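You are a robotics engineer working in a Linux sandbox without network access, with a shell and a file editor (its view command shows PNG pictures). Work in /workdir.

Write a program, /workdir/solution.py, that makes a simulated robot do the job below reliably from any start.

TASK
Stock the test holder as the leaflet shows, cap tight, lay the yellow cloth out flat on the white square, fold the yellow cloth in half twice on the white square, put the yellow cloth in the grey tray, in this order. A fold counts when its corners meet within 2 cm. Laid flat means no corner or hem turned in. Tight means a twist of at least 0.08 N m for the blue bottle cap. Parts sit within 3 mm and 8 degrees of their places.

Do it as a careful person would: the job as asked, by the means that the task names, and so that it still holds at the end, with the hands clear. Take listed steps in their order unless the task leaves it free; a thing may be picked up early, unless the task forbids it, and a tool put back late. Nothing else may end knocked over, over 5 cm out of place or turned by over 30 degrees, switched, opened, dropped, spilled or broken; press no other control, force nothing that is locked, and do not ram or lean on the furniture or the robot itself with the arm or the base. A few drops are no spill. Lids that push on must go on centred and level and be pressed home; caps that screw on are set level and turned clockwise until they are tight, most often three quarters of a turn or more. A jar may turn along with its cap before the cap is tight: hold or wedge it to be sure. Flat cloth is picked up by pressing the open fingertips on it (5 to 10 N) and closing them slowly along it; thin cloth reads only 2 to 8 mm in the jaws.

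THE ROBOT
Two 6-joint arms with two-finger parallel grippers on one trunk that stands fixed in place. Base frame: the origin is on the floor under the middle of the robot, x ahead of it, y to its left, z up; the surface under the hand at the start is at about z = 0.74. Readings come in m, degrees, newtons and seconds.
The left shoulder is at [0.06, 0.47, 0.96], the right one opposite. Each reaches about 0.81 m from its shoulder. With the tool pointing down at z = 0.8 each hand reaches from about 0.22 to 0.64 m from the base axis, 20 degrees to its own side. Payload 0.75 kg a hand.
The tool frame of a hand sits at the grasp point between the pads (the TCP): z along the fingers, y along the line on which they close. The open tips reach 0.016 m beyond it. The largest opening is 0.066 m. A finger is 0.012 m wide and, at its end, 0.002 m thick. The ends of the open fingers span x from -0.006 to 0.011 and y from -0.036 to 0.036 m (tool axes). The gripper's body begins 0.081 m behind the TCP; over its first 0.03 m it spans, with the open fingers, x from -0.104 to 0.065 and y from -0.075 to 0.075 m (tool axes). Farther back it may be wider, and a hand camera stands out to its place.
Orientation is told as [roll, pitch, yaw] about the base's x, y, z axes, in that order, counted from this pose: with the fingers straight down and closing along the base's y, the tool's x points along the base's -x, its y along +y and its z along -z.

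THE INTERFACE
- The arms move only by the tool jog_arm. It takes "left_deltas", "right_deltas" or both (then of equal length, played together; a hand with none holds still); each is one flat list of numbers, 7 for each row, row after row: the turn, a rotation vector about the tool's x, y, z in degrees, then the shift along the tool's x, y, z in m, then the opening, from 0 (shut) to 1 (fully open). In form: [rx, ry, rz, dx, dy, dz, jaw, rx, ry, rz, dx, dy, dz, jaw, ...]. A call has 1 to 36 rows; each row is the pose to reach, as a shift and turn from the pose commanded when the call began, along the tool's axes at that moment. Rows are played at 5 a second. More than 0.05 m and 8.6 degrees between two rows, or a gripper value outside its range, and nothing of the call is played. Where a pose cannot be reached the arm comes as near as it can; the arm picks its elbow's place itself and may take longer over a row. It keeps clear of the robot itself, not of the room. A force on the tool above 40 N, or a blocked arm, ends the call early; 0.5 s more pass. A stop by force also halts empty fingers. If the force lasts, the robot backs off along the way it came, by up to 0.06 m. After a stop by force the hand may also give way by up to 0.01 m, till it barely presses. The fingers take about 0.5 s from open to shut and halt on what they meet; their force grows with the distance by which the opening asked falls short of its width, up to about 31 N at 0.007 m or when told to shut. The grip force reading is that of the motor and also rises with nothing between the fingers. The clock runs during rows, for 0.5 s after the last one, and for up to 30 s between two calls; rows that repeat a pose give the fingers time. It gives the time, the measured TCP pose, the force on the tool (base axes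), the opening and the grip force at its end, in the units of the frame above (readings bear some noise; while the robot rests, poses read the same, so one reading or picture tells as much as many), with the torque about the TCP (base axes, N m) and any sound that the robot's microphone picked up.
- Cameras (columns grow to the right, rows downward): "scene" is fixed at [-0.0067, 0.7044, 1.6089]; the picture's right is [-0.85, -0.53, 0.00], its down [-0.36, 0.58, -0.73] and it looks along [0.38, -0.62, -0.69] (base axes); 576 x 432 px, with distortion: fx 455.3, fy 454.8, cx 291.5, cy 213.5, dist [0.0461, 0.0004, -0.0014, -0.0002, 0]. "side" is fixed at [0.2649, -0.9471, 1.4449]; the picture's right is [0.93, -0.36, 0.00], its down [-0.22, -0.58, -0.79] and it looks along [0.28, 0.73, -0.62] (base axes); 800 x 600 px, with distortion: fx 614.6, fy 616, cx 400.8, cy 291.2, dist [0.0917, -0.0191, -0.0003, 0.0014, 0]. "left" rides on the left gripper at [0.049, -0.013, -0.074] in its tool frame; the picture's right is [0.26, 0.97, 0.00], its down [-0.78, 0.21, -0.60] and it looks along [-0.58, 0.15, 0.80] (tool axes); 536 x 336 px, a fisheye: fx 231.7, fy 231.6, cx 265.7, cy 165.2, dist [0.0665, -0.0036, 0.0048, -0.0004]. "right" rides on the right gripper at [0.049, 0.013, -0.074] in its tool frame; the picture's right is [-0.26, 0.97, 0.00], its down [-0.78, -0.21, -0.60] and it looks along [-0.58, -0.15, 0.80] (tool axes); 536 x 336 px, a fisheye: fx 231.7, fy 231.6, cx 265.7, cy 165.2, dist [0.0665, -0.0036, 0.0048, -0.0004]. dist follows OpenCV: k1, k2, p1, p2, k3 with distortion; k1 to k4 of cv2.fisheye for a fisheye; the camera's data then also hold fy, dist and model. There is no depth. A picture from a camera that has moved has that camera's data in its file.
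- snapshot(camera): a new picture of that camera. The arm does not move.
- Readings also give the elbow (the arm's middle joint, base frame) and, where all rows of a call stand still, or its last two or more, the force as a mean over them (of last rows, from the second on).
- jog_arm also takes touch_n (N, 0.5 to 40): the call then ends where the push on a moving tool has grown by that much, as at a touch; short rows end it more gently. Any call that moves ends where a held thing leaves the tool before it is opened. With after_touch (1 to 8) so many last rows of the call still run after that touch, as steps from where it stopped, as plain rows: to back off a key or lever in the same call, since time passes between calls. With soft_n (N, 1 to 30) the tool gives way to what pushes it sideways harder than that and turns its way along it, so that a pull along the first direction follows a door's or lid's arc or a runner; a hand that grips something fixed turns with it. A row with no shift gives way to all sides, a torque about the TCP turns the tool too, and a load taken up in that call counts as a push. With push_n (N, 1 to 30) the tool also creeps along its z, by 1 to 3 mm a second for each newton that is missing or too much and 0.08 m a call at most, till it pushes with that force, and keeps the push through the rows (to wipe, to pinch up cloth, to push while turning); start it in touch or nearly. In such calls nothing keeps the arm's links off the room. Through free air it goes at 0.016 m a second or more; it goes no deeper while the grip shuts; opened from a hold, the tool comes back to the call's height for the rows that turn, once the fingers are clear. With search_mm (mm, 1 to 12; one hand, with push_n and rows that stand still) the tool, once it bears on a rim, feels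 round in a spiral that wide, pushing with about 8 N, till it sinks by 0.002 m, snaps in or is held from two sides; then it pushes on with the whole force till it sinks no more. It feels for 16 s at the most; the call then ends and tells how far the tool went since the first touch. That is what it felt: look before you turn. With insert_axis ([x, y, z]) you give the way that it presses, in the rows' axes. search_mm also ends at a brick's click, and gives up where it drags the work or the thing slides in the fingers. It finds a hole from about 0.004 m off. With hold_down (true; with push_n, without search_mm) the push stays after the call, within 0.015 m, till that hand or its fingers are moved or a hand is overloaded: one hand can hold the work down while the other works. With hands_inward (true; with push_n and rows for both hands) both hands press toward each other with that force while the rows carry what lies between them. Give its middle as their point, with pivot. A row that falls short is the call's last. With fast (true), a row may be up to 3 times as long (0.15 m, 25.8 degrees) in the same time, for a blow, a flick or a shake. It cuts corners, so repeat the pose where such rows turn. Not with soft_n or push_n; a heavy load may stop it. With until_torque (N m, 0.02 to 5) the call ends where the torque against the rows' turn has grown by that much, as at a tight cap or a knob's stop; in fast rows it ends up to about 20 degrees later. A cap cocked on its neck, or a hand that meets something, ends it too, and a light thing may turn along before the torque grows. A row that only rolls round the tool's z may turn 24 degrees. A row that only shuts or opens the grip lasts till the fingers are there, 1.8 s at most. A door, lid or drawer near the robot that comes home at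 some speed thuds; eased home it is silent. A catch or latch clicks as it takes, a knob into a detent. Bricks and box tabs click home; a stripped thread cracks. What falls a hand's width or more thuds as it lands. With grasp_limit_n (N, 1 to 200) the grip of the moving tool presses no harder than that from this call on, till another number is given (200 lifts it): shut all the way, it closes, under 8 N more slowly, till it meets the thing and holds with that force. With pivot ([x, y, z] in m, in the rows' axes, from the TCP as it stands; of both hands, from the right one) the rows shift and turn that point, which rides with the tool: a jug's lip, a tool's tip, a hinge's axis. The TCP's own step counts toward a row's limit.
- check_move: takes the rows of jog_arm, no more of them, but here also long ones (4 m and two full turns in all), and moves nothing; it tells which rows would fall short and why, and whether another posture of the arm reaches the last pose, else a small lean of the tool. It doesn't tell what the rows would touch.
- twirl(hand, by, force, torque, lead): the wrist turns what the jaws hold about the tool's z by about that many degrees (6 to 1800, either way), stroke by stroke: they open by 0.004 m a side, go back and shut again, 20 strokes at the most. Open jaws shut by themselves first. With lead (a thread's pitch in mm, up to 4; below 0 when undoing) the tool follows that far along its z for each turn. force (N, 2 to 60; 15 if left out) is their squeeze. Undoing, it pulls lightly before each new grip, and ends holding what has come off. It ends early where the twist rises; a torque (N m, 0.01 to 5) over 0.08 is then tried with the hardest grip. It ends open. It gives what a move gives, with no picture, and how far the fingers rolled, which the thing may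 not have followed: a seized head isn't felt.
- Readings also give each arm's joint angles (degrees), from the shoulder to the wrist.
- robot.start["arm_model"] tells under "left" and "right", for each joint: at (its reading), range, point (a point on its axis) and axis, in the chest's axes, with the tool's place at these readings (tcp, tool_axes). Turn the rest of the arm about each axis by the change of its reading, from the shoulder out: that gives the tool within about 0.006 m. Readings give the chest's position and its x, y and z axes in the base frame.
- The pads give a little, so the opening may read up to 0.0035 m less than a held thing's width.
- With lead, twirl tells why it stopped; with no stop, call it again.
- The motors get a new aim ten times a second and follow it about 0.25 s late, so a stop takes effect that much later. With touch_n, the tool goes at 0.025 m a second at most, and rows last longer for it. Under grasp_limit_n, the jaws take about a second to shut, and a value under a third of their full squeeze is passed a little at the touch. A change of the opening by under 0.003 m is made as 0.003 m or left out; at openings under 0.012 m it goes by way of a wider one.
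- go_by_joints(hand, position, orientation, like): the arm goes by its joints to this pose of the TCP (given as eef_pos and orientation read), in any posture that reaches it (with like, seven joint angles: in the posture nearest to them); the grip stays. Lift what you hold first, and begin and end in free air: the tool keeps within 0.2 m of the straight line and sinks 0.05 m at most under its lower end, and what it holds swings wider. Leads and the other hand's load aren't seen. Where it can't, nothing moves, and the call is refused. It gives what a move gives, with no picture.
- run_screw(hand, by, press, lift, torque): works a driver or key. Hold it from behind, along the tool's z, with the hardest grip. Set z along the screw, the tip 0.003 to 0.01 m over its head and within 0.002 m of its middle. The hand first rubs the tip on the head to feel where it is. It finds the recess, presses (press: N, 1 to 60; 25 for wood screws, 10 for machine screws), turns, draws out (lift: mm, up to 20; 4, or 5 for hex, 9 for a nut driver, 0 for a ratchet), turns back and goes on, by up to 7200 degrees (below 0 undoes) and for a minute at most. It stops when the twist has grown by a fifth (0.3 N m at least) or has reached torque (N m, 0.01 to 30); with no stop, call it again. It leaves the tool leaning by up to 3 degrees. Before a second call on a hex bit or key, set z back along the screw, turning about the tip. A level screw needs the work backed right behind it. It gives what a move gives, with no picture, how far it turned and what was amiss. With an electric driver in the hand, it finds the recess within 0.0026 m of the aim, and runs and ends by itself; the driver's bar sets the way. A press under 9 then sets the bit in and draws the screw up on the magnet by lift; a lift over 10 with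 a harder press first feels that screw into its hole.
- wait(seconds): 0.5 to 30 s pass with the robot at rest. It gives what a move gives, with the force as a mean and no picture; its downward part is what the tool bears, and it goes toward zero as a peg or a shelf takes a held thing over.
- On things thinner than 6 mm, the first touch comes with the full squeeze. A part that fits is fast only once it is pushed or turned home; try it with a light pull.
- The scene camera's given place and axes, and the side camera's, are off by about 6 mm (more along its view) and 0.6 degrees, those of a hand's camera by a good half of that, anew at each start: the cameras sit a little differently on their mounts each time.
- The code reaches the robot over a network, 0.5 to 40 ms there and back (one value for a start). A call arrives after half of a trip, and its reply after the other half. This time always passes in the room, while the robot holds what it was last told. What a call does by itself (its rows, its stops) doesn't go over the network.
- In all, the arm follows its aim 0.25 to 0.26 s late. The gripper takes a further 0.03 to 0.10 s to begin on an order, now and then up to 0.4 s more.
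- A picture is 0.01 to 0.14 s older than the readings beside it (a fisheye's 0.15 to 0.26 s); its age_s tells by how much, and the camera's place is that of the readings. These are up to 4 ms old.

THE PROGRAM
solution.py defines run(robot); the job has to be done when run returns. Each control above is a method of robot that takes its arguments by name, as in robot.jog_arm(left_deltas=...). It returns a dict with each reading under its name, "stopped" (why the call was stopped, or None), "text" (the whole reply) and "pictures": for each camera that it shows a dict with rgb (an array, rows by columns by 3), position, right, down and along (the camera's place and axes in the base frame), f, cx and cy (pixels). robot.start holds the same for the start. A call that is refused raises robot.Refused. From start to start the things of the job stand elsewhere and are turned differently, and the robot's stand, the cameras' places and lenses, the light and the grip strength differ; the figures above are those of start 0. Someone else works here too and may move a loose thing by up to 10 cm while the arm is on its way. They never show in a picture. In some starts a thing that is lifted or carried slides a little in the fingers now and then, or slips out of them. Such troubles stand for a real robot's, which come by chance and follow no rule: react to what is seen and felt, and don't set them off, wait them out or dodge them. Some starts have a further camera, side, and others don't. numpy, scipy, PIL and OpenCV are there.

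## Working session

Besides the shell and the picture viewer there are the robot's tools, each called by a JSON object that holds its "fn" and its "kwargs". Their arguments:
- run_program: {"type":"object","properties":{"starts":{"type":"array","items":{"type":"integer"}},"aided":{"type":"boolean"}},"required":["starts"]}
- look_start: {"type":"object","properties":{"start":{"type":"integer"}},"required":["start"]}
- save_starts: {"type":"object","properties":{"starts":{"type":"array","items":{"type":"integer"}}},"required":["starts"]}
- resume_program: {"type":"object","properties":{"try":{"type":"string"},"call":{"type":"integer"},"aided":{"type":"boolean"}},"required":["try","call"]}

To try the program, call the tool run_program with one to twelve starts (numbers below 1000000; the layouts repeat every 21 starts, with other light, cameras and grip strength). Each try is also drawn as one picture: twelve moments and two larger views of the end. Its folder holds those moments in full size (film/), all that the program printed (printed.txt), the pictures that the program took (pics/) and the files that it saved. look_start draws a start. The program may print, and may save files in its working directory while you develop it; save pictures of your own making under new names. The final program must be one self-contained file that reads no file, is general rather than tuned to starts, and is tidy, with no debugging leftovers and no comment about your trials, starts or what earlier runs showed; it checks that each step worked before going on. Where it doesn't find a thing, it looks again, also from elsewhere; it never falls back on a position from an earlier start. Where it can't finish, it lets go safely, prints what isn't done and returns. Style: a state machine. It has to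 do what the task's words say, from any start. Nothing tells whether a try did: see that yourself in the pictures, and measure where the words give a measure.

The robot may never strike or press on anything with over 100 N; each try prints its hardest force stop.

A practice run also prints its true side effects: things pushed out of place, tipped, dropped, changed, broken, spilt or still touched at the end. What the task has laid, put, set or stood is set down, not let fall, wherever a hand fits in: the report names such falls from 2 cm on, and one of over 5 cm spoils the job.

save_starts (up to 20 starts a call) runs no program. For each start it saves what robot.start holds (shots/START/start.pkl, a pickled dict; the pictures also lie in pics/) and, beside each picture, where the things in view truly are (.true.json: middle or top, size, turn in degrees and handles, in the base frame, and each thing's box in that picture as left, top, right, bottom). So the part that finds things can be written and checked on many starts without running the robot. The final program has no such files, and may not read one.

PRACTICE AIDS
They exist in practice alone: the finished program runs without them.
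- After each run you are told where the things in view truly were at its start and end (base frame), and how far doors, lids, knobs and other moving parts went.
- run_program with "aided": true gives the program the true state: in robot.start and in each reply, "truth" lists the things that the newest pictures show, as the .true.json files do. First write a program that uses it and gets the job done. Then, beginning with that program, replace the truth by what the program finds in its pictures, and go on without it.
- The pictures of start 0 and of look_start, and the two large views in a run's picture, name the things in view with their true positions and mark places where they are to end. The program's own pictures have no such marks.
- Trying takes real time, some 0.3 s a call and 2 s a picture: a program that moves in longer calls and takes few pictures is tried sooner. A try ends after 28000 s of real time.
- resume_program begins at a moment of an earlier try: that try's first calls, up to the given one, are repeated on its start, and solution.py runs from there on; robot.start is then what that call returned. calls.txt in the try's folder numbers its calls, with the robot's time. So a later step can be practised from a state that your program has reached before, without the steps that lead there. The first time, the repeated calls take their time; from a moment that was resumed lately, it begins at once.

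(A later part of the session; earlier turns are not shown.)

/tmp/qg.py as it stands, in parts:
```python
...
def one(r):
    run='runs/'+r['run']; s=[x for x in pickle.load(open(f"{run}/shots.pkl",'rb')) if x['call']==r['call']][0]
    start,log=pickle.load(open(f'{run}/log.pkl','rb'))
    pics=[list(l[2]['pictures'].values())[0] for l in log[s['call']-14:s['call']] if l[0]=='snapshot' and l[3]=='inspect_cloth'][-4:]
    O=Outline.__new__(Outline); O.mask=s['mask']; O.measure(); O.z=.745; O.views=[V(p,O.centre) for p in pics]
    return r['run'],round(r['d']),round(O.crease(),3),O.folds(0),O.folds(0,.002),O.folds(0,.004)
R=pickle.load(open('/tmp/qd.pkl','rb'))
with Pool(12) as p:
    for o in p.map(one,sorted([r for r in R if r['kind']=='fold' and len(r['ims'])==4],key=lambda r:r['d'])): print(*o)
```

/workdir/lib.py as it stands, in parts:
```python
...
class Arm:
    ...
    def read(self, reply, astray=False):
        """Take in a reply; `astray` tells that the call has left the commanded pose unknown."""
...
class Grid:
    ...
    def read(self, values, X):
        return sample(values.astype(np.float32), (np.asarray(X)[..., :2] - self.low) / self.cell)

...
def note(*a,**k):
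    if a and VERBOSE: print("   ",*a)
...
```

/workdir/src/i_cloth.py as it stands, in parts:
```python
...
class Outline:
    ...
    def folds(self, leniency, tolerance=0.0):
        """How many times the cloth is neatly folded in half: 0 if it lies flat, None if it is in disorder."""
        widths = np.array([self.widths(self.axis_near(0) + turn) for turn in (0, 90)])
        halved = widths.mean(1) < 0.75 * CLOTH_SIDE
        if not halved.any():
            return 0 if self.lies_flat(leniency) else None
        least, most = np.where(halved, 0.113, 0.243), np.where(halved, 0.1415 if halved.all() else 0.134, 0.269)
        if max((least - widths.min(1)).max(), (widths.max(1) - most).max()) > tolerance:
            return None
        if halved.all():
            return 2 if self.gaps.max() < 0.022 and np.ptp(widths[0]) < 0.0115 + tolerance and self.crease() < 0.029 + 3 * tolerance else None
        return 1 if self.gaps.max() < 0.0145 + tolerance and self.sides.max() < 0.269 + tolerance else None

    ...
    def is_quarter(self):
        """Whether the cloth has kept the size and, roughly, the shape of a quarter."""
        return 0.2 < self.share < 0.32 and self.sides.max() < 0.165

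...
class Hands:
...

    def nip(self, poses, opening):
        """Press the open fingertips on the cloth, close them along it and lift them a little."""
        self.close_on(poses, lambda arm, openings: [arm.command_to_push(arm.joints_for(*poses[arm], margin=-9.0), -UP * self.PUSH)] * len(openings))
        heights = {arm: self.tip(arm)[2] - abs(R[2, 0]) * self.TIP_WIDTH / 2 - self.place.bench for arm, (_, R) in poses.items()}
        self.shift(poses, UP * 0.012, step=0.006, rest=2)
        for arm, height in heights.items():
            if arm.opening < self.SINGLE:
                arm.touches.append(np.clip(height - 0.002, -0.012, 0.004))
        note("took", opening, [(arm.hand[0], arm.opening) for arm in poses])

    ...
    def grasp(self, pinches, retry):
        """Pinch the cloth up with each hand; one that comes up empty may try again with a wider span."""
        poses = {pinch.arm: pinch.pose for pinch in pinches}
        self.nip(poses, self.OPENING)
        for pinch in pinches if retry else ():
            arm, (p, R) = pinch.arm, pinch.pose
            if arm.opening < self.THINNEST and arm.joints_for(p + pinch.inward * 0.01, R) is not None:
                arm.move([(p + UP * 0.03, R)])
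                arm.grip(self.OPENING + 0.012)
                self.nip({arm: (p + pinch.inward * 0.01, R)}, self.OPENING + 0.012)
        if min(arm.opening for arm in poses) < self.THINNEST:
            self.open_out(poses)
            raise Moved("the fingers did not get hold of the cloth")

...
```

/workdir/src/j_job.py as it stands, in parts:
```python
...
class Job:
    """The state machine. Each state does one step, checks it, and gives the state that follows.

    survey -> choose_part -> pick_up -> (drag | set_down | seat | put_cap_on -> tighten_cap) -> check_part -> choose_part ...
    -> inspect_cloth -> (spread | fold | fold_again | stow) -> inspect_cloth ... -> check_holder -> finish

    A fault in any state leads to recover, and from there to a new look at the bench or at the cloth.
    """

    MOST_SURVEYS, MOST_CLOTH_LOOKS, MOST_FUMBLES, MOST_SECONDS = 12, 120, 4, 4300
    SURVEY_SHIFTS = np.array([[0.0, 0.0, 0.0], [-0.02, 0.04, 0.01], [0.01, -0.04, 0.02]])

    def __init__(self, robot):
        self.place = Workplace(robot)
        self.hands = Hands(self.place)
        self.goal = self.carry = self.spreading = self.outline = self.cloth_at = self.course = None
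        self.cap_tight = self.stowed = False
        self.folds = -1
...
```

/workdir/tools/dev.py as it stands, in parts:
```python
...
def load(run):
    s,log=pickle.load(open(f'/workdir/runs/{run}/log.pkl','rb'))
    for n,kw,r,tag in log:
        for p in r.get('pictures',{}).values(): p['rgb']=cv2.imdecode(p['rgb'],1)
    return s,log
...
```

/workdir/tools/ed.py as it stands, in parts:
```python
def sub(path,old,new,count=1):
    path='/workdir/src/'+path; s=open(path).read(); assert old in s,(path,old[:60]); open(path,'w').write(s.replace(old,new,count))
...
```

```bash
cd /workdir && sed -i -E "s/distance_transform_edt\(cloth\) > [0-9]+/distance_transform_edt(cloth) > 17/; s/self.crease\(\) < 0.029 \+ 3 \* tolerance/self.crease() < 0.024 + 1.5 * tolerance/" src/i_cloth.py && python3 tools/build.py && python3 - <<'E'
s=open('/tmp/qg.py').read().replace("r['kind']=='fold' and len(r['ims'])==4","r['kind']=='stow'").replace("O.folds(0),O.folds(0,.002),O.folds(0,.004)","len(pics),O.is_quarter(),round(O.share,3),np.round(np.sort(O.sides)*1e3),np.round(O.gaps*1e3),np.round(O.centre,2)")
open('/tmp/qh.py','w').write(s)
import pickle,numpy as np,cv2
R=sorted([r for r in pickle.load(open('/tmp/qd.pkl','rb')) if r['kind']=='stow'],key=lambda r:r['d']); T=[]
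for r in R:
    t=np.hstack([r['ims'][-2],r['ims'][-1]])[...,::-1].copy(); cv2.putText(t,f"{r['run'][:3]}/{r['run'][9:]} {r['d']:.0f}",(2,14),0,.5,(255,255,255),1); T.append(t)
while len(T)%4: T.append(T[0]*0)
cv2.imwrite('/workdir/view/q.png',np.vstack([np.hstack(T[k:k+4]) for k in range(0,len(T),4)]))
E
timeout 100 python3 /tmp/qh.py
```

```text
066_start107 13 0.03 2 True 0.265 [135. 142.] [ 5. 20.  4. 12.] [ 0.43 -0.44]
066_start116 13 0.009 4 True 0.233 [128. 135.] [ 5.  7.  7. 34.] [ 0.37 -0.32]
067_start121 17 0.008 2 True 0.277 [135. 142.] [ 6.  8. 11. 13.] [ 0.37 -0.37]
076_start210 21 0.007 2 True 0.273 [137. 143.] [ 7. 14. 16.  9.] [ 0.41 -0.49]
066_start105 21 0.012 2 True 0.281 [140. 140.] [ 2. 12. 17.  6.] [ 0.4  -0.47]
080_start299 28 0.006 2 True 0.286 [141. 143.] [ 6.  9.  3. 16.] [ 0.36 -0.45]
067_start123 103 0.023 2 True 0.275 [135. 139.] [ 6.  6.  8. 14.] [ 0.35 -0.4 ]
076_start207 108 0.024 2 True 0.286 [142. 144.] [10.  7. 11. 11.] [ 0.35 -0.39]
067_start134 137 0.018 2 True 0.282 [144. 151.] [ 8. 24. 27. 10.] [ 0.37 -0.34]
067_start134 155 0.034 4 True 0.255 [130. 134.] [19.  6.  3.  4.] [0.5  0.11]
```

View /workdir/view/q.png

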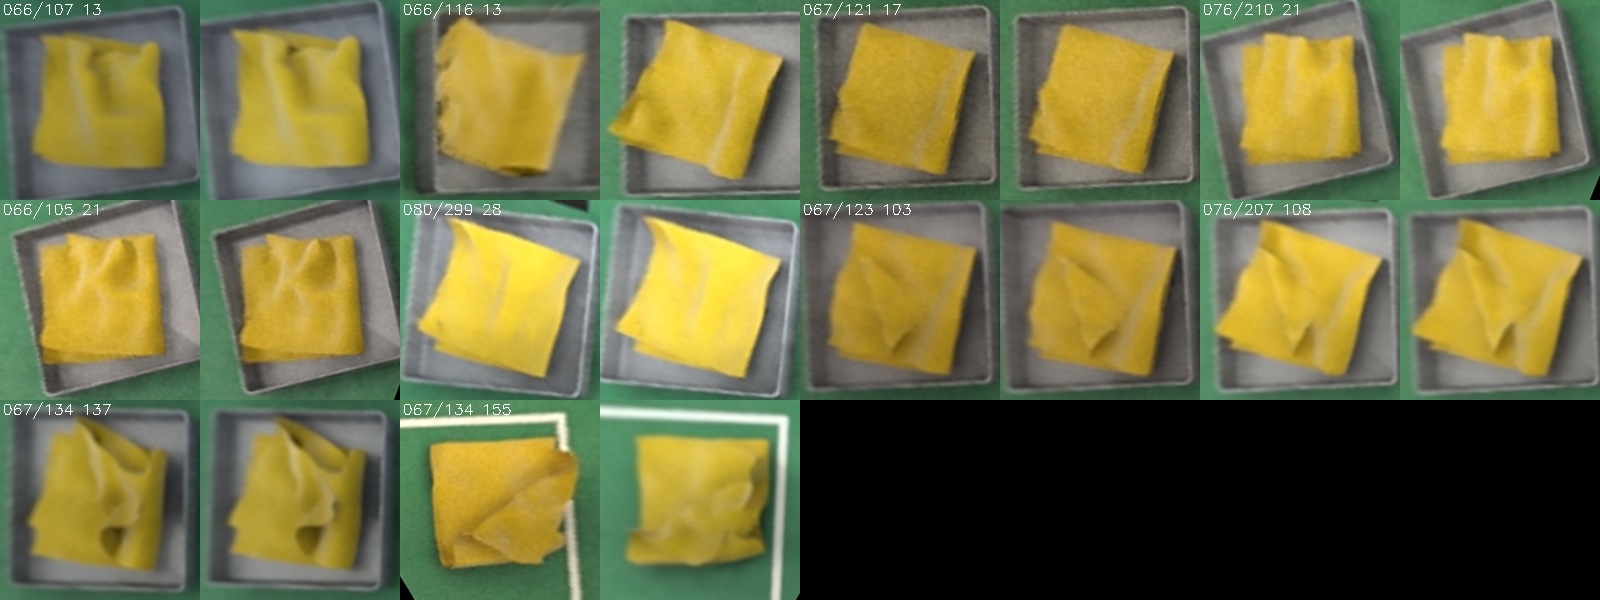

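```bash
cd /workdir && python3 - <<'E'
import sys; sys.path.insert(0,'tools')
from ed import *
F='i_cloth.py'
sub(F,"def nip(self, poses, opening):","def nip(self, poses):")
sub(F,'note("took", opening, ','note("took", ')
sub(F,"self.nip(poses, self.OPENING)","self.nip(poses)")
sub(F,"self.nip({arm: (p + pinch.inward * 0.01, R)}, self.OPENING + 0.012)","self.nip({arm: (p + pinch.inward * 0.01, R)})")
sub('j_job.py',"12, 120, 4, 4300","12, 120, 4, 4500")
E
python3 tools/build.py final && python3 - <<'E'
import ast,re,builtins
src=open('/workdir/solution.py').read(); t=ast.parse(src)
for f in ast.walk(t):
    if isinstance(f,ast.FunctionDef):
        st={n.id for n in ast.walk(f) if isinstance(n,ast.Name) and isinstance(n.ctx,ast.Store)}|{a.arg for a in f.args.args}
        ld={n.id for n in ast.walk(f) if isinstance(n,ast.Name) and isinstance(n.ctx,ast.Load)}
        u=st-ld-{'_','self','cls'}
        if u: print(f.name,f.lineno,u)
names={n.id for n in ast.walk(t) if isinstance(n,ast.Name) and isinstance(n.ctx,ast.Store)}|{a.arg for n in ast.walk(t) if isinstance(n,ast.arguments) for a in n.args+n.kwonlyargs+[x for x in (n.vararg,n.kwarg) if x]}|{n.name for n in ast.walk(t) if isinstance(n,(ast.FunctionDef,ast.ClassDef,ast.ExceptHandler))}|{(a.asname or a.name) for n in ast.walk(t) if isinstance(n,(ast.Import,ast.ImportFrom)) for a in n.names}|set(dir(builtins))
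print('undefined',{n.id for n in ast.walk(t) if isinstance(n,ast.Name)}-names)
E
grep -c "nip(" solution.py; grep -n "MOST_SECONDS" solution.py; python3 -c "import solution; print('ok')"; ls exp/stop.txt; cp -r src /tmp/src_082; cp solution.py /tmp/final_082.py
```

```text
lines 1042 {'others'}
lines 1059 {'others'}
is_level 2371 {'pinch', 'share'}
is_level 2743 {'height'}
is_level 2864 {'pinch', 'share'}
undefined set()
3
2905:    MOST_SURVEYS, MOST_CLOTH_LOOKS, MOST_FUMBLES, MOST_SECONDS = 12, 120, 4, 4500
2915:        self.deadline = time.time() + self.MOST_SECONDS
ok
exp/stop.txt
```

{"fn": "run_program", "kwargs": {"starts": [400,401,402,403,404,405,406,407,408,409,410,411], "aided": false}}

```text
start 400: the program ran to its end; ended at 2113 s after 1206 calls; force stops 0; side effects: none; picture: runs/082_start400/film.png
truly, at the start (base frame, m): cleaner bottle middle [0.586, -0.096, 0.776], turned -33.0 degrees; black loupe middle [0.498, -0.082, 0.755], turned -76.0 degrees; orange brush middle [0.658, 0.141, 0.745], turned 175.0 degrees; green test cell middle [0.593, -0.278, 0.765], turned -64.0 degrees; green test cell middle [0.562, 0.115, 0.765], turned 105.0 degrees; green test cell middle [0.649, -0.166, 0.765], turned -7.0 degrees; blue bottle cap middle [0.578, -0.015, 0.747], turned 134.0 degrees; yellow cloth middle [0.405, 0.03, 0.759], its own corners [[0.364, 0.095, 0.741], [0.334, 0.008, 0.752], [0.403, -0.068, 0.741], [0.49, 0.042, 0.741]], 28% lying open; white square top [0.435, 0.29, 0.74], turned -90.0 degrees; grey tray top [0.363, -0.223, 0.743], turned -88.0 degrees; bare safe cover middle [0.355, -0.765, 0.749], turned -90.0 degrees; bare safe cover middle [0.355, -0.61, 0.749], turned -90.0 degrees; silver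 power switch middle [0.305, -0.494, 0.757], turned -90.0 degrees; green safe speaker middle [0.347, -0.494, 0.756], turned -90.0 degrees; blue t-shirt middle [0.505, 0.617, 0.757], its own corners (two of the hem, then the upper outer ends) [[0.35, 0.439, 0.767], [0.602, 0.561, 0.796], [0.644, 0.61, 0.799], [0.304, 0.741, 0.744]], the middle of its top edge [0.587, 0.737, 0.757], 30% lying open; folded blue t-shirt middle [0.454, 0.936, 0.769], turned -89.0 degrees
truly, at the end (base frame, m): cleaner bottle middle [0.531, -0.193, 0.782], turned 130.0 degrees; black loupe middle [0.537, -0.242, 0.761], turned 134.0 degrees; orange brush middle [0.5, -0.241, 0.794], turned -90.0 degrees; green test cell middle [0.508, -0.276, 0.771], turned 16.0 degrees; green test cell middle [0.509, -0.309, 0.771], turned 17.0 degrees; green test cell middle [0.542, -0.291, 0.771], turned 68.0 degrees; blue bottle cap middle [0.531, -0.193, 0.815], turned 114.0 degrees; yellow cloth middle [0.317, 0.066, 0.749], its own corners [[0.249, -0.042, 0.741], [0.453, -0.002, 0.744], [0.307, 0.171, 0.745], [0.274, 0.148, 0.748]], 49% lying open; white square top [0.435, 0.29, 0.74], turned -90.0 degrees; grey tray top [0.363, -0.223, 0.743], turned -88.0 degrees; green safe speaker middle [0.347, -0.494, 0.756], turned -90.0 degrees; silver power switch middle [0.305, -0.494, 0.757], turned -90.0 degrees; green safe speaker middle [0.347, -0.458, 0.756], turned -90.0 degrees; silver power switch middle [0.305, -0.458, 0.757], turned -90.0 degrees; green safe speaker middle [0.347, -0.422, 0.756], turned -90.0 degrees; silver power switch middle [0.305, -0.422, 0.757], turned -90.0 degrees
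Not done: lay the cloth out flat, fold the cloth twice, put the cloth in the tray

start 401: the program ran to its end; ended at 833 s after 548 calls; force stops 0; side effects: none; picture: runs/082_start401/film.png
truly, at the start (base frame, m): cleaner bottle middle [0.612, -0.317, 0.776], turned 20.0 degrees; black loupe middle [0.719, -0.291, 0.755], turned 46.0 degrees; orange brush middle [0.652, -0.107, 0.745], turned 159.0 degrees; green test cell middle [0.715, -0.377, 0.765], turned -28.0 degrees; green test cell middle [0.64, -0.222, 0.765], turned -161.0 degrees; green test cell middle [0.668, -0.452, 0.765], turned 160.0 degrees; blue bottle cap middle [0.504, -0.081, 0.747], turned -51.0 degrees; yellow cloth middle [0.432, -0.211, 0.761], its own corners [[0.395, -0.139, 0.741], [0.36, -0.226, 0.741], [0.415, -0.286, 0.742], [0.481, -0.215, 0.747]], 27% lying open; white square top [0.485, 0.09, 0.74], turned -90.0 degrees; grey tray top [0.409, -0.452, 0.743], turned -85.0 degrees; grey tray middle [0.409, -0.452, 0.751], turned -85.0 degrees; silver power switch middle [0.355, -0.586, 0.757], turned -90.0 degrees; green safe speaker middle [0.397, -0.586, 0.756], turned -90.0 degrees; silver power switch middle [0.355, -0.622, 0.757], turned -90.0 degrees; green safe speaker middle [0.397, -0.622, 0.756], turned -90.0 degrees; white parts board middle [0.375, -0.64, 0.747], turned -90.0 degrees
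truly, at the end (base frame, m): cleaner bottle middle [0.581, -0.394, 0.782], turned -18.0 degrees; black loupe middle [0.588, -0.441, 0.761], turned 47.0 degrees; orange brush middle [0.551, -0.441, 0.794], turned -97.0 degrees; green test cell middle [0.592, -0.491, 0.771], turned -151.0 degrees; green test cell middle [0.559, -0.509, 0.771], turned -12.0 degrees; green test cell middle [0.559, -0.476, 0.771], turned -140.0 degrees; blue bottle cap middle [0.581, -0.394, 0.815], turned 110.0 degrees; yellow cloth middle [0.418, -0.443, 0.749], its own corners [[0.378, -0.372, 0.747], [0.381, -0.37, 0.757], [0.379, -0.371, 0.758], [0.375, -0.373, 0.747]], 25% lying open; white square top [0.485, 0.09, 0.74], turned -90.0 degrees; grey tray top [0.409, -0.452, 0.743], turned -85.0 degrees; silver power switch middle [0.355, -0.586, 0.757], turned -90.0 degrees; green safe speaker middle [0.397, -0.586, 0.756], turned -90.0 degrees; silver power switch middle [0.355, -0.622, 0.757], turned -90.0 degrees; green safe speaker middle [0.397, -0.622, 0.756], turned -90.0 degrees; grey tray middle [0.409, -0.452, 0.751], turned -85.0 degrees; silver power switch middle [0.355, -0.658, 0.757], turned -90.0 degrees
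The job is done.

start 402: the program ran to its end; ended at 1875 s after 1146 calls; force stops 1, the hardest at 47 N; side effects: none; picture: runs/082_start402/film.png
truly, at the start (base frame, m): cleaner bottle middle [0.45, -0.081, 0.776], turned -176.0 degrees; black loupe middle [0.512, -0.114, 0.755], turned 139.0 degrees; orange brush middle [0.586, -0.102, 0.745], turned 160.0 degrees; green test cell middle [0.583, -0.276, 0.765], turned -158.0 degrees; green test cell middle [0.673, -0.412, 0.765], turned 40.0 degrees; green test cell middle [0.497, -0.253, 0.765], turned -17.0 degrees; blue bottle cap middle [0.584, -0.194, 0.747], turned -2.0 degrees; yellow cloth middle [0.344, -0.179, 0.759], its own corners [[0.311, -0.104, 0.741], [0.269, -0.196, 0.741], [0.311, -0.248, 0.742], [0.42, -0.181, 0.741]], 27% lying open; white square top [0.435, 0.09, 0.74], turned -90.0 degrees; grey tray top [0.382, -0.415, 0.743], turned -89.0 degrees; grey tray middle [0.382, -0.415, 0.751], turned -89.0 degrees; silver power switch middle [0.305, -0.586, 0.757], turned -90.0 degrees; green safe speaker middle [0.347, -0.586, 0.756], turned -90.0 degrees; silver power switch middle [0.305, -0.622, 0.757], turned -90.0 degrees; green safe speaker middle [0.347, -0.622, 0.756], turned -90.0 degrees; white parts board middle [0.325, -0.64, 0.747], turned -90.0 degrees
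truly, at the end (base frame, m): cleaner bottle middle [0.531, -0.393, 0.782], turned 108.0 degrees; black loupe middle [0.538, -0.441, 0.761], turned 80.0 degrees; orange brush middle [0.501, -0.441, 0.794], turned 137.0 degrees; green test cell middle [0.541, -0.492, 0.771], turned -177.0 degrees; green test cell middle [0.51, -0.475, 0.771], turned 158.0 degrees; green test cell middle [0.508, -0.509, 0.771], turned -107.0 degrees; blue bottle cap middle [0.531, -0.393, 0.815], turned 114.0 degrees; yellow cloth middle [0.432, 0.066, 0.742], its own corners [[0.313, -0.064, 0.741], [0.561, -0.06, 0.742], [0.559, 0.195, 0.741], [0.303, 0.193, 0.741]], 98% lying open; white square top [0.435, 0.09, 0.74], turned -90.0 degrees; grey tray top [0.382, -0.415, 0.743], turned -89.0 degrees; green safe speaker middle [0.347, -0.586, 0.756], turned -90.0 degrees; silver power switch middle [0.305, -0.586, 0.757], turned -90.0 degrees; green safe speaker middle [0.347, -0.622, 0.756], turned -90.0 degrees; silver power switch middle [0.305, -0.622, 0.757], turned -90.0 degrees; grey tray middle [0.382, -0.415, 0.751], turned -89.0 degrees; green safe speaker middle [0.347, -0.658, 0.756], turned -90.0 degrees
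the fingers did not get hold of both layers
spread: the left arm was stopped in row 7 (left hand): the force on the tool passed its limit at 47 N (the readings are from after the stop); the commanded pose is now the measured one
Not done: lay the cloth out flat, fold the cloth twice, put the cloth in the tray

start 403: the program ran to its end; ended at 2164 s after 1394 calls; force stops 0; side effects: none; picture: runs/082_start403/film.png
truly, at the start (base frame, m): cleaner bottle middle [0.57, -0.221, 0.776], turned -24.0 degrees; black loupe middle [0.658, 0.073, 0.755], turned -139.0 degrees; orange brush middle [0.59, -0.082, 0.745], turned 173.0 degrees; green test cell middle [0.593, -0.41, 0.765], turned 3.0 degrees; green test cell middle [0.554, -0.154, 0.765], turned 102.0 degrees; green test cell middle [0.635, -0.148, 0.765], turned -33.0 degrees; blue bottle cap middle [0.527, 0.001, 0.747], turned -139.0 degrees; yellow cloth middle [0.359, -0.083, 0.759], its own corners [[0.318, -0.013, 0.741], [0.306, -0.11, 0.741], [0.356, -0.18, 0.741], [0.435, -0.052, 0.741]], 28% lying open; white square top [0.435, 0.19, 0.74], turned -90.0 degrees; grey tray top [0.351, -0.321, 0.743], turned -92.0 degrees; grey tray middle [0.351, -0.321, 0.751], turned -92.0 degrees; green safe speaker middle [0.347, -0.486, 0.756], turned -90.0 degrees; silver power switch middle [0.305, -0.486, 0.757], turned -90.0 degrees; green safe speaker middle [0.347, -0.522, 0.756], turned -90.0 degrees; silver power switch middle [0.305, -0.522, 0.757], turned -90.0 degrees; white parts board middle [0.325, -0.54, 0.747], turned -90.0 degrees
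truly, at the end (base frame, m): cleaner bottle middle [0.532, -0.292, 0.782], turned -94.0 degrees; black loupe middle [0.537, -0.341, 0.761], turned -100.0 degrees; orange brush middle [0.501, -0.34, 0.794], turned -29.0 degrees; green test cell middle [0.509, -0.375, 0.771], turned -77.0 degrees; green test cell middle [0.541, -0.391, 0.771], turned 13.0 degrees; green test cell middle [0.51, -0.409, 0.771], turned 168.0 degrees; blue bottle cap middle [0.532, -0.292, 0.815], turned -21.0 degrees; yellow cloth middle [0.492, 0.13, 0.745], its own corners [[0.538, 0.192, 0.745], [0.564, 0.184, 0.742], [0.537, 0.182, 0.762], [0.541, 0.184, 0.744]], 26% lying open; white square top [0.435, 0.19, 0.74], turned -90.0 degrees; grey tray top [0.351, -0.321, 0.743], turned -92.0 degrees; green safe speaker middle [0.347, -0.522, 0.756], turned -90.0 degrees; green safe speaker middle [0.347, -0.486, 0.756], turned -90.0 degrees; green safe speaker middle [0.347, -0.558, 0.756], turned -90.0 degrees; silver power switch middle [0.305, -0.522, 0.757], turned -90.0 degrees; silver power switch middle [0.305, -0.486, 0.757], turned -90.0 degrees; silver power switch middle [0.305, -0.558, 0.757], turned -90.0 degrees
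the fingers did not get hold of both layers
the fingers did not get hold of both layers
the fingers did not get hold of both layers
Not done: fold the cloth twice, put the cloth in the tray

start 404: the program ran to its end; ended at 1873 s after 1192 calls; force stops 1, the hardest at 45 N; side effects: none; picture: runs/082_start404/film.png
truly, at the start (base frame, m): cleaner bottle middle [0.637, -0.376, 0.776], turned -72.0 degrees; black loupe middle [0.616, -0.499, 0.755], turned 135.0 degrees; orange brush middle [0.564, -0.127, 0.745], turned -179.0 degrees; green test cell middle [0.54, -0.357, 0.765], turned 7.0 degrees; green test cell middle [0.657, -0.323, 0.765], turned 22.0 degrees; green test cell middle [0.514, -0.209, 0.765], turned 102.0 degrees; blue bottle cap middle [0.66, -0.197, 0.747], turned -155.0 degrees; yellow cloth middle [0.39, -0.141, 0.76], its own corners [[0.358, -0.048, 0.741], [0.304, -0.153, 0.748], [0.351, -0.224, 0.741], [0.462, -0.125, 0.741]], 32% lying open; white square top [0.435, 0.09, 0.74], turned -90.0 degrees; grey tray top [0.355, -0.458, 0.743], turned -93.0 degrees; grey tray middle [0.355, -0.458, 0.751], turned -93.0 degrees; green safe speaker middle [0.347, -0.586, 0.756], turned -90.0 degrees; silver power switch middle [0.305, -0.586, 0.757], turned -90.0 degrees; green safe speaker middle [0.347, -0.622, 0.756], turned -90.0 degrees; silver power switch middle [0.305, -0.622, 0.757], turned -90.0 degrees; green safe speaker middle [0.347, -0.658, 0.756], turned -90.0 degrees
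truly, at the end (base frame, m): cleaner bottle middle [0.531, -0.393, 0.782], turned 145.0 degrees; black loupe middle [0.537, -0.442, 0.761], turned 105.0 degrees; orange brush middle [0.501, -0.44, 0.794], turned -79.0 degrees; green test cell middle [0.508, -0.475, 0.771], turned -133.0 degrees; green test cell middle [0.54, -0.491, 0.771], turned -128.0 degrees; green test cell middle [0.508, -0.509, 0.771], turned 12.0 degrees; blue bottle cap middle [0.531, -0.393, 0.815], turned -106.0 degrees; yellow cloth middle [0.352, -0.451, 0.748], its own corners [[0.304, -0.384, 0.745], [0.321, -0.381, 0.749], [0.316, -0.376, 0.749], [0.304, -0.383, 0.75]], 26% lying open; white square top [0.435, 0.09, 0.74], turned -90.0 degrees; grey tray top [0.355, -0.458, 0.743], turned -93.0 degrees; green safe speaker middle [0.347, -0.586, 0.756], turned -90.0 degrees; silver power switch middle [0.305, -0.586, 0.757], turned -90.0 degrees; grey tray middle [0.355, -0.458, 0.751], turned -93.0 degrees; green safe speaker middle [0.347, -0.622, 0.756], turned -90.0 degrees; silver power switch middle [0.305, -0.622, 0.757], turned -90.0 degrees; green safe speaker middle [0.347, -0.658, 0.756], turned -90.0 degrees
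the fingers did not get hold of both layers
spread: the left arm was stopped in row 2 (left hand): the force on the tool passed its limit at 45 N (the readings are from after the stop); the commanded pose is now the measured one
The job is done.

start 405: the program ran to its end; ended at 1688 s after 1101 calls; force stops 0; side effects: none; picture: runs/082_start405/film.png
truly, at the start (base frame, m): cleaner bottle middle [0.618, 0.063, 0.776], turned 121.0 degrees; black loupe middle [0.602, -0.254, 0.755], turned -174.0 degrees; orange brush middle [0.608, -0.128, 0.745], turned 167.0 degrees; green test cell middle [0.534, -0.172, 0.765], turned 75.0 degrees; green test cell middle [0.674, -0.495, 0.765], turned 153.0 degrees; green test cell middle [0.661, -0.172, 0.765], turned 8.0 degrees; blue bottle cap middle [0.471, -0.144, 0.747], turned 136.0 degrees; yellow cloth middle [0.39, -0.142, 0.759], its own corners [[0.314, -0.067, 0.741], [0.306, -0.149, 0.741], [0.335, -0.207, 0.748], [0.419, -0.18, 0.746]], 29% lying open; white square top [0.435, 0.09, 0.74], turned -90.0 degrees; grey tray top [0.368, -0.437, 0.743], turned -101.0 degrees; grey tray middle [0.368, -0.437, 0.751], turned -101.0 degrees; green safe speaker middle [0.347, -0.586, 0.756], turned -90.0 degrees; silver power switch middle [0.305, -0.586, 0.757], turned -90.0 degrees; green safe speaker middle [0.347, -0.622, 0.756], turned -90.0 degrees; silver power switch middle [0.305, -0.622, 0.757], turned -90.0 degrees; white parts board middle [0.325, -0.64, 0.747], turned -90.0 degrees
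truly, at the end (base frame, m): cleaner bottle middle [0.532, -0.393, 0.782], turned -73.0 degrees; black loupe middle [0.538, -0.441, 0.761], turned 53.0 degrees; orange brush middle [0.501, -0.441, 0.794], turned 133.0 degrees; green test cell middle [0.541, -0.491, 0.771], turned 44.0 degrees; green test cell middle [0.509, -0.476, 0.771], turned 2.0 degrees; green test cell middle [0.51, -0.509, 0.771], turned -161.0 degrees; blue bottle cap middle [0.532, -0.393, 0.815], turned 104.0 degrees; yellow cloth middle [0.359, -0.443, 0.749], its own corners [[0.321, -0.375, 0.747], [0.304, -0.376, 0.755], [0.304, -0.371, 0.745], [0.318, -0.383, 0.748]], 26% lying open; white square top [0.435, 0.09, 0.74], turned -90.0 degrees; grey tray top [0.368, -0.437, 0.743], turned -101.0 degrees; green safe speaker middle [0.347, -0.586, 0.756], turned -90.0 degrees; silver power switch middle [0.305, -0.586, 0.757], turned -90.0 degrees; green safe speaker middle [0.347, -0.622, 0.756], turned -90.0 degrees; grey tray middle [0.368, -0.437, 0.751], turned -101.0 degrees; silver power switch middle [0.305, -0.622, 0.757], turned -90.0 degrees; green safe speaker middle [0.347, -0.658, 0.756], turned -90.0 degrees
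the fingers did not get hold of both layers
the fingers did not get hold of both layers
The job is done.

start 406: the program ran to its end; ended at 2360 s after 1493 calls; force stops 0; side effects: none; picture: runs/082_start406/film.png
truly, at the start (base frame, m): cleaner bottle middle [0.535, 0.044, 0.776], turned -6.0 degrees; black loupe middle [0.648, -0.158, 0.755], turned 10.0 degrees; orange brush middle [0.615, 0.121, 0.745], turned 168.0 degrees; green test cell middle [0.562, -0.136, 0.765], turned 77.0 degrees; green test cell middle [0.616, -0.233, 0.765], turned 146.0 degrees; green test cell middle [0.492, -0.155, 0.765], turned -34.0 degrees; blue bottle cap middle [0.708, 0.201, 0.747], turned 61.0 degrees; yellow cloth middle [0.37, 0.026, 0.755], its own corners [[0.317, 0.101, 0.741], [0.299, 0.003, 0.741], [0.351, -0.064, 0.741], [0.458, 0.054, 0.741]], 32% lying open; white square top [0.435, 0.29, 0.74], turned -90.0 degrees; grey tray top [0.369, -0.245, 0.743], turned -90.0 degrees; bare safe cover middle [0.355, -0.765, 0.749], turned -90.0 degrees; bare safe cover middle [0.355, -0.61, 0.749], turned -90.0 degrees; silver power switch middle [0.305, -0.494, 0.757], turned -90.0 degrees; green safe speaker middle [0.347, -0.494, 0.756], turned -90.0 degrees; bare safe cover middle [0.535, -0.765, 0.749], turned -90.0 degrees; silver power switch middle [0.305, -0.458, 0.757], turned -90.0 degrees
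truly, at the end (base frame, m): cleaner bottle middle [0.531, -0.193, 0.782], turned -173.0 degrees; black loupe middle [0.537, -0.241, 0.761], turned 70.0 degrees; orange brush middle [0.502, -0.241, 0.794], turned -80.0 degrees; green test cell middle [0.509, -0.31, 0.771], turned -142.0 degrees; green test cell middle [0.509, -0.276, 0.771], turned -132.0 degrees; green test cell middle [0.541, -0.291, 0.771], turned 6.0 degrees; blue bottle cap middle [0.531, -0.193, 0.815], turned 15.0 degrees; yellow cloth middle [0.48, 0.033, 0.744], its own corners [[0.349, -0.081, 0.749], [0.375, 0.169, 0.748], [0.582, 0.149, 0.744], [0.567, -0.092, 0.747]], 85% lying open; white square top [0.435, 0.29, 0.74], turned -90.0 degrees; grey tray top [0.369, -0.245, 0.743], turned -90.0 degrees; green safe speaker middle [0.347, -0.494, 0.756], turned -90.0 degrees; silver power switch middle [0.305, -0.494, 0.757], turned -90.0 degrees; green safe speaker middle [0.347, -0.458, 0.756], turned -90.0 degrees; silver power switch middle [0.305, -0.458, 0.757], turned -90.0 degrees; green safe speaker middle [0.347, -0.422, 0.756], turned -90.0 degrees; silver power switch middle [0.305, -0.422, 0.757], turned -90.0 degrees
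pick up: the brush is not where it was
Not done: lay the cloth out flat, fold the cloth twice, put the cloth in the tray

start 407: the program ran to its end; ended at 2439 s after 1623 calls; force stops 0; side effects: none; picture: runs/082_start407/film.png
truly, at the start (base frame, m): cleaner bottle middle [0.558, -0.158, 0.776], turned 9.0 degrees; black loupe middle [0.626, -0.383, 0.755], turned 43.0 degrees; orange brush middle [0.614, 0.062, 0.745], turned 151.0 degrees; green test cell middle [0.592, -0.101, 0.765], turned -90.0 degrees; green test cell middle [0.627, -0.273, 0.765], turned 44.0 degrees; green test cell middle [0.508, -0.202, 0.765], turned -108.0 degrees; blue bottle cap middle [0.619, -0.219, 0.747], turned 4.0 degrees; yellow cloth middle [0.371, -0.04, 0.764], its own corners [[0.355, 0.029, 0.741], [0.305, -0.061, 0.741], [0.345, -0.109, 0.746], [0.435, -0.011, 0.741]], 25% lying open; white square top [0.435, 0.19, 0.74], turned -90.0 degrees; grey tray top [0.369, -0.341, 0.743], turned -89.0 degrees; grey tray middle [0.369, -0.341, 0.751], turned -89.0 degrees; silver power switch middle [0.305, -0.486, 0.757], turned -90.0 degrees; green safe speaker middle [0.347, -0.486, 0.756], turned -90.0 degrees; silver power switch middle [0.305, -0.522, 0.757], turned -90.0 degrees; green safe speaker middle [0.347, -0.522, 0.756], turned -90.0 degrees; white parts board middle [0.325, -0.54, 0.747], turned -90.0 degrees
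truly, at the end (base frame, m): cleaner bottle middle [0.531, -0.293, 0.782], turned -107.0 degrees; black loupe middle [0.537, -0.34, 0.761], turned -17.0 degrees; orange brush middle [0.501, -0.341, 0.794], turned 26.0 degrees; green test cell middle [0.509, -0.41, 0.771], turned 3.0 degrees; green test cell middle [0.509, -0.375, 0.771], turned -128.0 degrees; green test cell middle [0.541, -0.391, 0.771], turned -128.0 degrees; blue bottle cap middle [0.531, -0.293, 0.815], turned 53.0 degrees; yellow cloth middle [0.496, 0.113, 0.742], its own corners [[0.372, 0.235, 0.746], [0.375, -0.011, 0.751], [0.619, -0.013, 0.741], [0.625, 0.241, 0.741]], 99% lying open; white square top [0.435, 0.19, 0.74], turned -90.0 degrees; grey tray top [0.369, -0.341, 0.743], turned -89.0 degrees; green safe speaker middle [0.347, -0.522, 0.756], turned -90.0 degrees; green safe speaker middle [0.347, -0.486, 0.756], turned -90.0 degrees; green safe speaker middle [0.347, -0.558, 0.756], turned -90.0 degrees; silver power switch middle [0.305, -0.522, 0.757], turned -90.0 degrees; silver power switch middle [0.305, -0.486, 0.757], turned -90.0 degrees; silver power switch middle [0.305, -0.558, 0.757], turned -90.0 degrees
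pick up: the cap is not where it was
pick up: the fingers did not find the brush
set down: the brush has slipped out of the fingers
the fingers did not get hold of both layers
Not done: lay the cloth out flat, fold the cloth twice, put the cloth in the tray

start 408: the program ran to its end; ended at 1195 s after 750 calls; force stops 0; side effects: none; picture: runs/082_start408/film.png
truly, at the start (base frame, m): cleaner bottle middle [0.559, -0.221, 0.776], turned 163.0 degrees; black loupe middle [0.621, 0.003, 0.755], turned -69.0 degrees; orange brush middle [0.639, -0.094, 0.745], turned 164.0 degrees; green test cell middle [0.58, -0.318, 0.765], turned 53.0 degrees; green test cell middle [0.538, -0.13, 0.765], turned 150.0 degrees; green test cell middle [0.666, -0.165, 0.765], turned -96.0 degrees; blue bottle cap middle [0.671, -0.452, 0.747], turned -171.0 degrees; yellow cloth middle [0.414, -0.223, 0.757], its own corners [[0.374, -0.148, 0.741], [0.335, -0.24, 0.748], [0.38, -0.318, 0.746], [0.501, -0.217, 0.741]], 31% lying open; white square top [0.435, 0.09, 0.74], turned -90.0 degrees; grey tray top [0.357, -0.426, 0.743], turned -83.0 degrees; folded blue t-shirt middle [0.454, 0.736, 0.769], turned -89.0 degrees; folded blue t-shirt middle [0.459, 0.742, 0.75], turned -91.0 degrees; grey tray middle [0.357, -0.426, 0.751], turned -83.0 degrees; blue t-shirt middle [0.505, 0.417, 0.757], its own corners (two of the hem, then the upper outer ends) [[0.35, 0.239, 0.767], [0.602, 0.361, 0.796], [0.644, 0.41, 0.799], [0.304, 0.541, 0.744]], the middle of its top edge [0.587, 0.537, 0.757], 30% lying open; green safe speaker middle [0.347, -0.586, 0.756], turned -90.0 degrees; silver power switch middle [0.305, -0.586, 0.757], turned -90.0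 degrees
truly, at the end (base frame, m): cleaner bottle middle [0.531, -0.393, 0.782], turned 64.0 degrees; black loupe middle [0.537, -0.441, 0.761], turned -138.0 degrees; orange brush middle [0.501, -0.441, 0.794], turned 136.0 degrees; green test cell middle [0.51, -0.476, 0.771], turned -36.0 degrees; green test cell middle [0.508, -0.509, 0.771], turned -30.0 degrees; green test cell middle [0.542, -0.491, 0.771], turned 34.0 degrees; blue bottle cap middle [0.531, -0.393, 0.815], turned 132.0 degrees; yellow cloth middle [0.353, -0.419, 0.748], its own corners [[0.32, -0.346, 0.764], [0.298, -0.361, 0.746], [0.304, -0.354, 0.747], [0.32, -0.356, 0.76]], 27% lying open; white square top [0.435, 0.09, 0.74], turned -90.0 degrees; grey tray top [0.357, -0.426, 0.743], turned -83.0 degrees; green safe speaker middle [0.347, -0.586, 0.756], turned -90.0 degrees; silver power switch middle [0.305, -0.586, 0.757], turned -90.0 degrees; green safe speaker middle [0.347, -0.622, 0.756], turned -90.0 degrees; silver power switch middle [0.305, -0.622, 0.757], turned -90.0 degrees; grey tray middle [0.357, -0.426, 0.751], turned -83.0 degrees; green safe speaker middle [0.347, -0.658, 0.756], turned -90.0 degrees
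The job is done.

start 409: the program ran to its end; ended at 2159 s after 1368 calls; force stops 1, the hardest at 42 N; side effects: none; picture: runs/082_start409/film.png
truly, at the start (base frame, m): cleaner bottle middle [0.61, -0.25, 0.776], turned -19.0 degrees; black loupe middle [0.549, -0.187, 0.755], turned 160.0 degrees; orange brush middle [0.633, -0.098, 0.745], turned 160.0 degrees; green test cell middle [0.476, 0.021, 0.765], turned -178.0 degrees; green test cell middle [0.476, -0.265, 0.765], turned -162.0 degrees; green test cell middle [0.542, 0.006, 0.765], turned -61.0 degrees; blue bottle cap middle [0.502, -0.037, 0.747], turned -15.0 degrees; yellow cloth middle [0.363, -0.093, 0.757], its own corners [[0.356, -0.013, 0.741], [0.308, -0.088, 0.741], [0.33, -0.181, 0.741], [0.457, -0.091, 0.74]], 26% lying open; white square top [0.435, 0.19, 0.74], turned -90.0 degrees; grey tray top [0.365, -0.345, 0.743], turned -90.0 degrees; grey tray middle [0.365, -0.345, 0.751], turned -90.0 degrees; green safe speaker middle [0.347, -0.486, 0.756], turned -90.0 degrees; silver power switch middle [0.305, -0.486, 0.757], turned -90.0 degrees; green safe speaker middle [0.347, -0.522, 0.756], turned -90.0 degrees; silver power switch middle [0.305, -0.522, 0.757], turned -90.0 degrees
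truly, at the end (base frame, m): cleaner bottle middle [0.531, -0.293, 0.782], turned -174.0 degrees; black loupe middle [0.538, -0.341, 0.761], turned 81.0 degrees; orange brush middle [0.501, -0.341, 0.794], turned 134.0 degrees; green test cell middle [0.509, -0.409, 0.771], turned -177.0 degrees; green test cell middle [0.509, -0.374, 0.771], turned 121.0 degrees; green test cell middle [0.542, -0.391, 0.771], turned 37.0 degrees; blue bottle cap middle [0.531, -0.293, 0.815], turned -140.0 degrees; yellow cloth middle [0.554, 0.007, 0.752], its own corners [[0.508, 0.021, 0.745], [0.559, 0.14, 0.744], [0.553, 0.022, 0.74], [0.598, -0.073, 0.741]], 25% lying open; white square top [0.435, 0.19, 0.74], turned -90.0 degrees; grey tray top [0.365, -0.345, 0.743], turned -90.0 degrees; green safe speaker middle [0.347, -0.522, 0.756], turned -90.0 degrees; green safe speaker middle [0.347, -0.486, 0.756], turned -90.0 degrees; green safe speaker middle [0.347, -0.558, 0.756], turned -90.0 degrees; silver power switch middle [0.305, -0.522, 0.757], turned -90.0 degrees; silver power switch middle [0.305, -0.486, 0.757], turned -90.0 degrees; silver power switch middle [0.305, -0.558, 0.757], turned -90.0 degrees
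fold: the fingers did not get hold of the cloth
spread: the left arm was stopped in row 5 (left hand): the force on the tool passed its limit at 42 N (the readings are from after the stop); the commanded pose is now the measured one
spread: the fingers did not get hold of the cloth
the fingers did not get hold of both layers
Not done: lay the cloth out flat, fold the cloth twice, put the cloth in the tray

start 410: the program ran to its end; ended at 2020 s after 1214 calls; force stops 0; side effects: none; picture: runs/082_start410/film.png
truly, at the start (base frame, m): cleaner bottle middle [0.536, -0.027, 0.776], turned -150.0 degrees; black loupe middle [0.56, -0.093, 0.755], turned -1.0 degrees; orange brush middle [0.644, 0.083, 0.745], turned -154.0 degrees; green test cell middle [0.481, -0.048, 0.765], turned 105.0 degrees; green test cell middle [0.557, -0.214, 0.765], turned 167.0 degrees; green test cell middle [0.647, -0.263, 0.765], turned -12.0 degrees; blue bottle cap middle [0.615, -0.078, 0.747], turned -133.0 degrees; yellow cloth middle [0.418, -0.134, 0.759], its own corners [[0.39, -0.067, 0.741], [0.351, -0.146, 0.741], [0.384, -0.208, 0.741], [0.489, -0.104, 0.741]], 27% lying open; white square top [0.435, 0.19, 0.74], turned -90.0 degrees; grey tray top [0.358, -0.337, 0.743], turned -88.0 degrees; grey tray middle [0.358, -0.337, 0.751], turned -88.0 degrees
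truly, at the end (base frame, m): cleaner bottle middle [0.531, -0.293, 0.782], turned 57.0 degrees; black loupe middle [0.537, -0.341, 0.761], turned 119.0 degrees; orange brush middle [0.502, -0.341, 0.794], turned 165.0 degrees; green test cell middle [0.51, -0.409, 0.771], turned -155.0 degrees; green test cell middle [0.509, -0.375, 0.771], turned 67.0 degrees; green test cell middle [0.541, -0.391, 0.771], turned 177.0 degrees; blue bottle cap middle [0.531, -0.293, 0.815], turned -39.0 degrees; yellow cloth middle [0.297, 0.013, 0.748], its own corners [[0.296, 0.165, 0.741], [0.231, -0.02, 0.725], [0.405, -0.09, 0.741], [0.243, -0.059, 0.746]], 35% lying open; white square top [0.435, 0.19, 0.74], turned -90.0 degrees; grey tray top [0.358, -0.337, 0.743], turned -88.0 degrees; green safe speaker middle [0.347, -0.522, 0.756], turned -90.0 degrees; green safe speaker middle [0.347, -0.486, 0.756], turned -90.0 degrees; silver power switch middle [0.305, -0.522, 0.757], turned -90.0 degrees; green safe speaker middle [0.347, -0.558, 0.756], turned -90.0 degrees; silver power switch middle [0.305, -0.486, 0.757], turned -90.0 degrees; silver power switch middle [0.305, -0.558, 0.757], turned -90.0 degrees
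pick up: the brush is not where it was
Not done: lay the cloth out flat, fold the cloth twice, put the cloth in the tray

start 411: the program ran to its end; ended at 1998 s after 1170 calls; force stops 0; side effects: none; picture: runs/082_start411/film.png
truly, at the start (base frame, m): cleaner bottle middle [0.423, 0.107, 0.776], turned 155.0 degrees; black loupe middle [0.574, -0.07, 0.755], turned -97.0 degrees; orange brush middle [0.618, 0.092, 0.745], turned -144.0 degrees; green test cell middle [0.657, -0.089, 0.765], turned 81.0 degrees; green test cell middle [0.53, -0.062, 0.765], turned -113.0 degrees; green test cell middle [0.575, 0.009, 0.765], turned 152.0 degrees; blue bottle cap middle [0.548, 0.053, 0.747], turned -167.0 degrees; yellow cloth middle [0.326, -0.004, 0.759], its own corners [[0.277, 0.09, 0.741], [0.265, -0.003, 0.741], [0.275, -0.083, 0.741], [0.416, -0.004, 0.74]], 28% lying open; white square top [0.435, 0.29, 0.74], turned -90.0 degrees; grey tray top [0.344, -0.216, 0.743], turned -89.0 degrees; grey tray middle [0.344, -0.216, 0.751], turned -89.0 degrees; silver power switch middle [0.305, -0.386, 0.757], turned -90.0 degrees; green safe speaker middle [0.347, -0.386, 0.756], turned -90.0 degrees; silver power switch middle [0.305, -0.422, 0.757], turned -90.0 degrees
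truly, at the end (base frame, m): cleaner bottle middle [0.531, -0.193, 0.782], turned 165.0 degrees; black loupe middle [0.537, -0.242, 0.761], turned -33.0 degrees; orange brush middle [0.501, -0.24, 0.794], turned -37.0 degrees; green test cell middle [0.541, -0.291, 0.771], turned -28.0 degrees; green test cell middle [0.509, -0.275, 0.771], turned 37.0 degrees; green test cell middle [0.509, -0.308, 0.771], turned 129.0 degrees; blue bottle cap middle [0.531, -0.193, 0.815], turned -65.0 degrees; yellow cloth middle [0.292, 0.025, 0.75], its own corners [[0.272, 0.19, 0.741], [0.38, 0.046, 0.761], [0.25, -0.1, 0.749], [0.308, 0.01, 0.767]], 34% lying open; white square top [0.435, 0.29, 0.74], turned -90.0 degrees; grey tray top [0.344, -0.216, 0.743], turned -89.0 degrees; green safe speaker middle [0.347, -0.494, 0.756], turned -90.0 degrees; silver power switch middle [0.305, -0.494, 0.757], turned -90.0 degrees; green safe speaker middle [0.347, -0.458, 0.756], turned -90.0 degrees; silver power switch middle [0.305, -0.458, 0.757], turned -90.0 degrees; green safe speaker middle [0.347, -0.422, 0.756], turned -90.0 degrees; silver power switch middle [0.305, -0.422, 0.757], turned -90.0 degrees
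pick up: the loupe is not where it was
Not done: lay the cloth out flat, fold the cloth twice, put the cloth in the tray
```

```bash
cd /workdir && sed -i 's/12, 120, 4, 4500/12, 120, 4, 20000/' src/j_job.py && python3 tools/build.py final && diff solution.py /tmp/final_082.py; head -c 600 runs/082_start403/calls.txt; ls runs/082_start403/pics | wc -l; ls runs/082_start403/pics | tail -3; grep -n snapshot runs/082_start403/calls.txt | tail -3; cat $(ls runs/082_start403/pics/*.json | tail -1) | head -c 900
```

```text
2905c2905
<     MOST_SURVEYS, MOST_CLOTH_LOOKS, MOST_FUMBLES, MOST_SECONDS = 12, 120, 4, 20000
---
>     MOST_SURVEYS, MOST_CLOTH_LOOKS, MOST_FUMBLES, MOST_SECONDS = 12, 120, 4, 4500
1 1.7 s go_by_joints
2 3.3 s go_by_joints
3 4.3 s wait
4 4.3 s snapshot
5 5.9 s go_by_joints
6 6.9 s wait
7 6.9 s snapshot
8 8.9 s go_by_joints
9 9.9 s wait
10 9.9 s snapshot
11 12.2 s go_by_joints
12 13.2 s wait
13 13.2 s snapshot
14 14.7 s go_by_joints
15 15.7 s wait
16 15.8 s snapshot
17 17.4 s go_by_joints
18 18.4 s wait
19 18.5 s snapshot
20 20.5 s go_by_joints
21 21.5 s wait
22 21.6 s snapshot
23 24.4 s go_by_joints
24 25.5 s wait
25 25.5 s snapshot
26 26.9 s go_by_joints
27 27.9 s wait
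28 27.9 s snapshot
29 30.3 s go_by_joints
30 31.4 s go_by_joints
31 32.4 s wait
32 32.5 s snapshot
33 530
997_left.png
999_right.json
999_right.png
1381:1381 2141.9 s snapshot
1384:1384 2145.0 s snapshot
1387:1387 2147.8 s snapshot
{"position": [0.3192, -0.0868, 1.0868], "right": [-0.8917, 0.4472, 0.0701], "down": [0.3591, 0.6045, 0.7111], "along": [0.2756, 0.6592, -0.6996], "f": 231.7, "cx": 265.7, "cy": 165.2, "fy": 231.6, "dist": [0.0665, -0.0036, 0.0048, -0.0004], "model": "fisheye", "age_s": 0.173}
```

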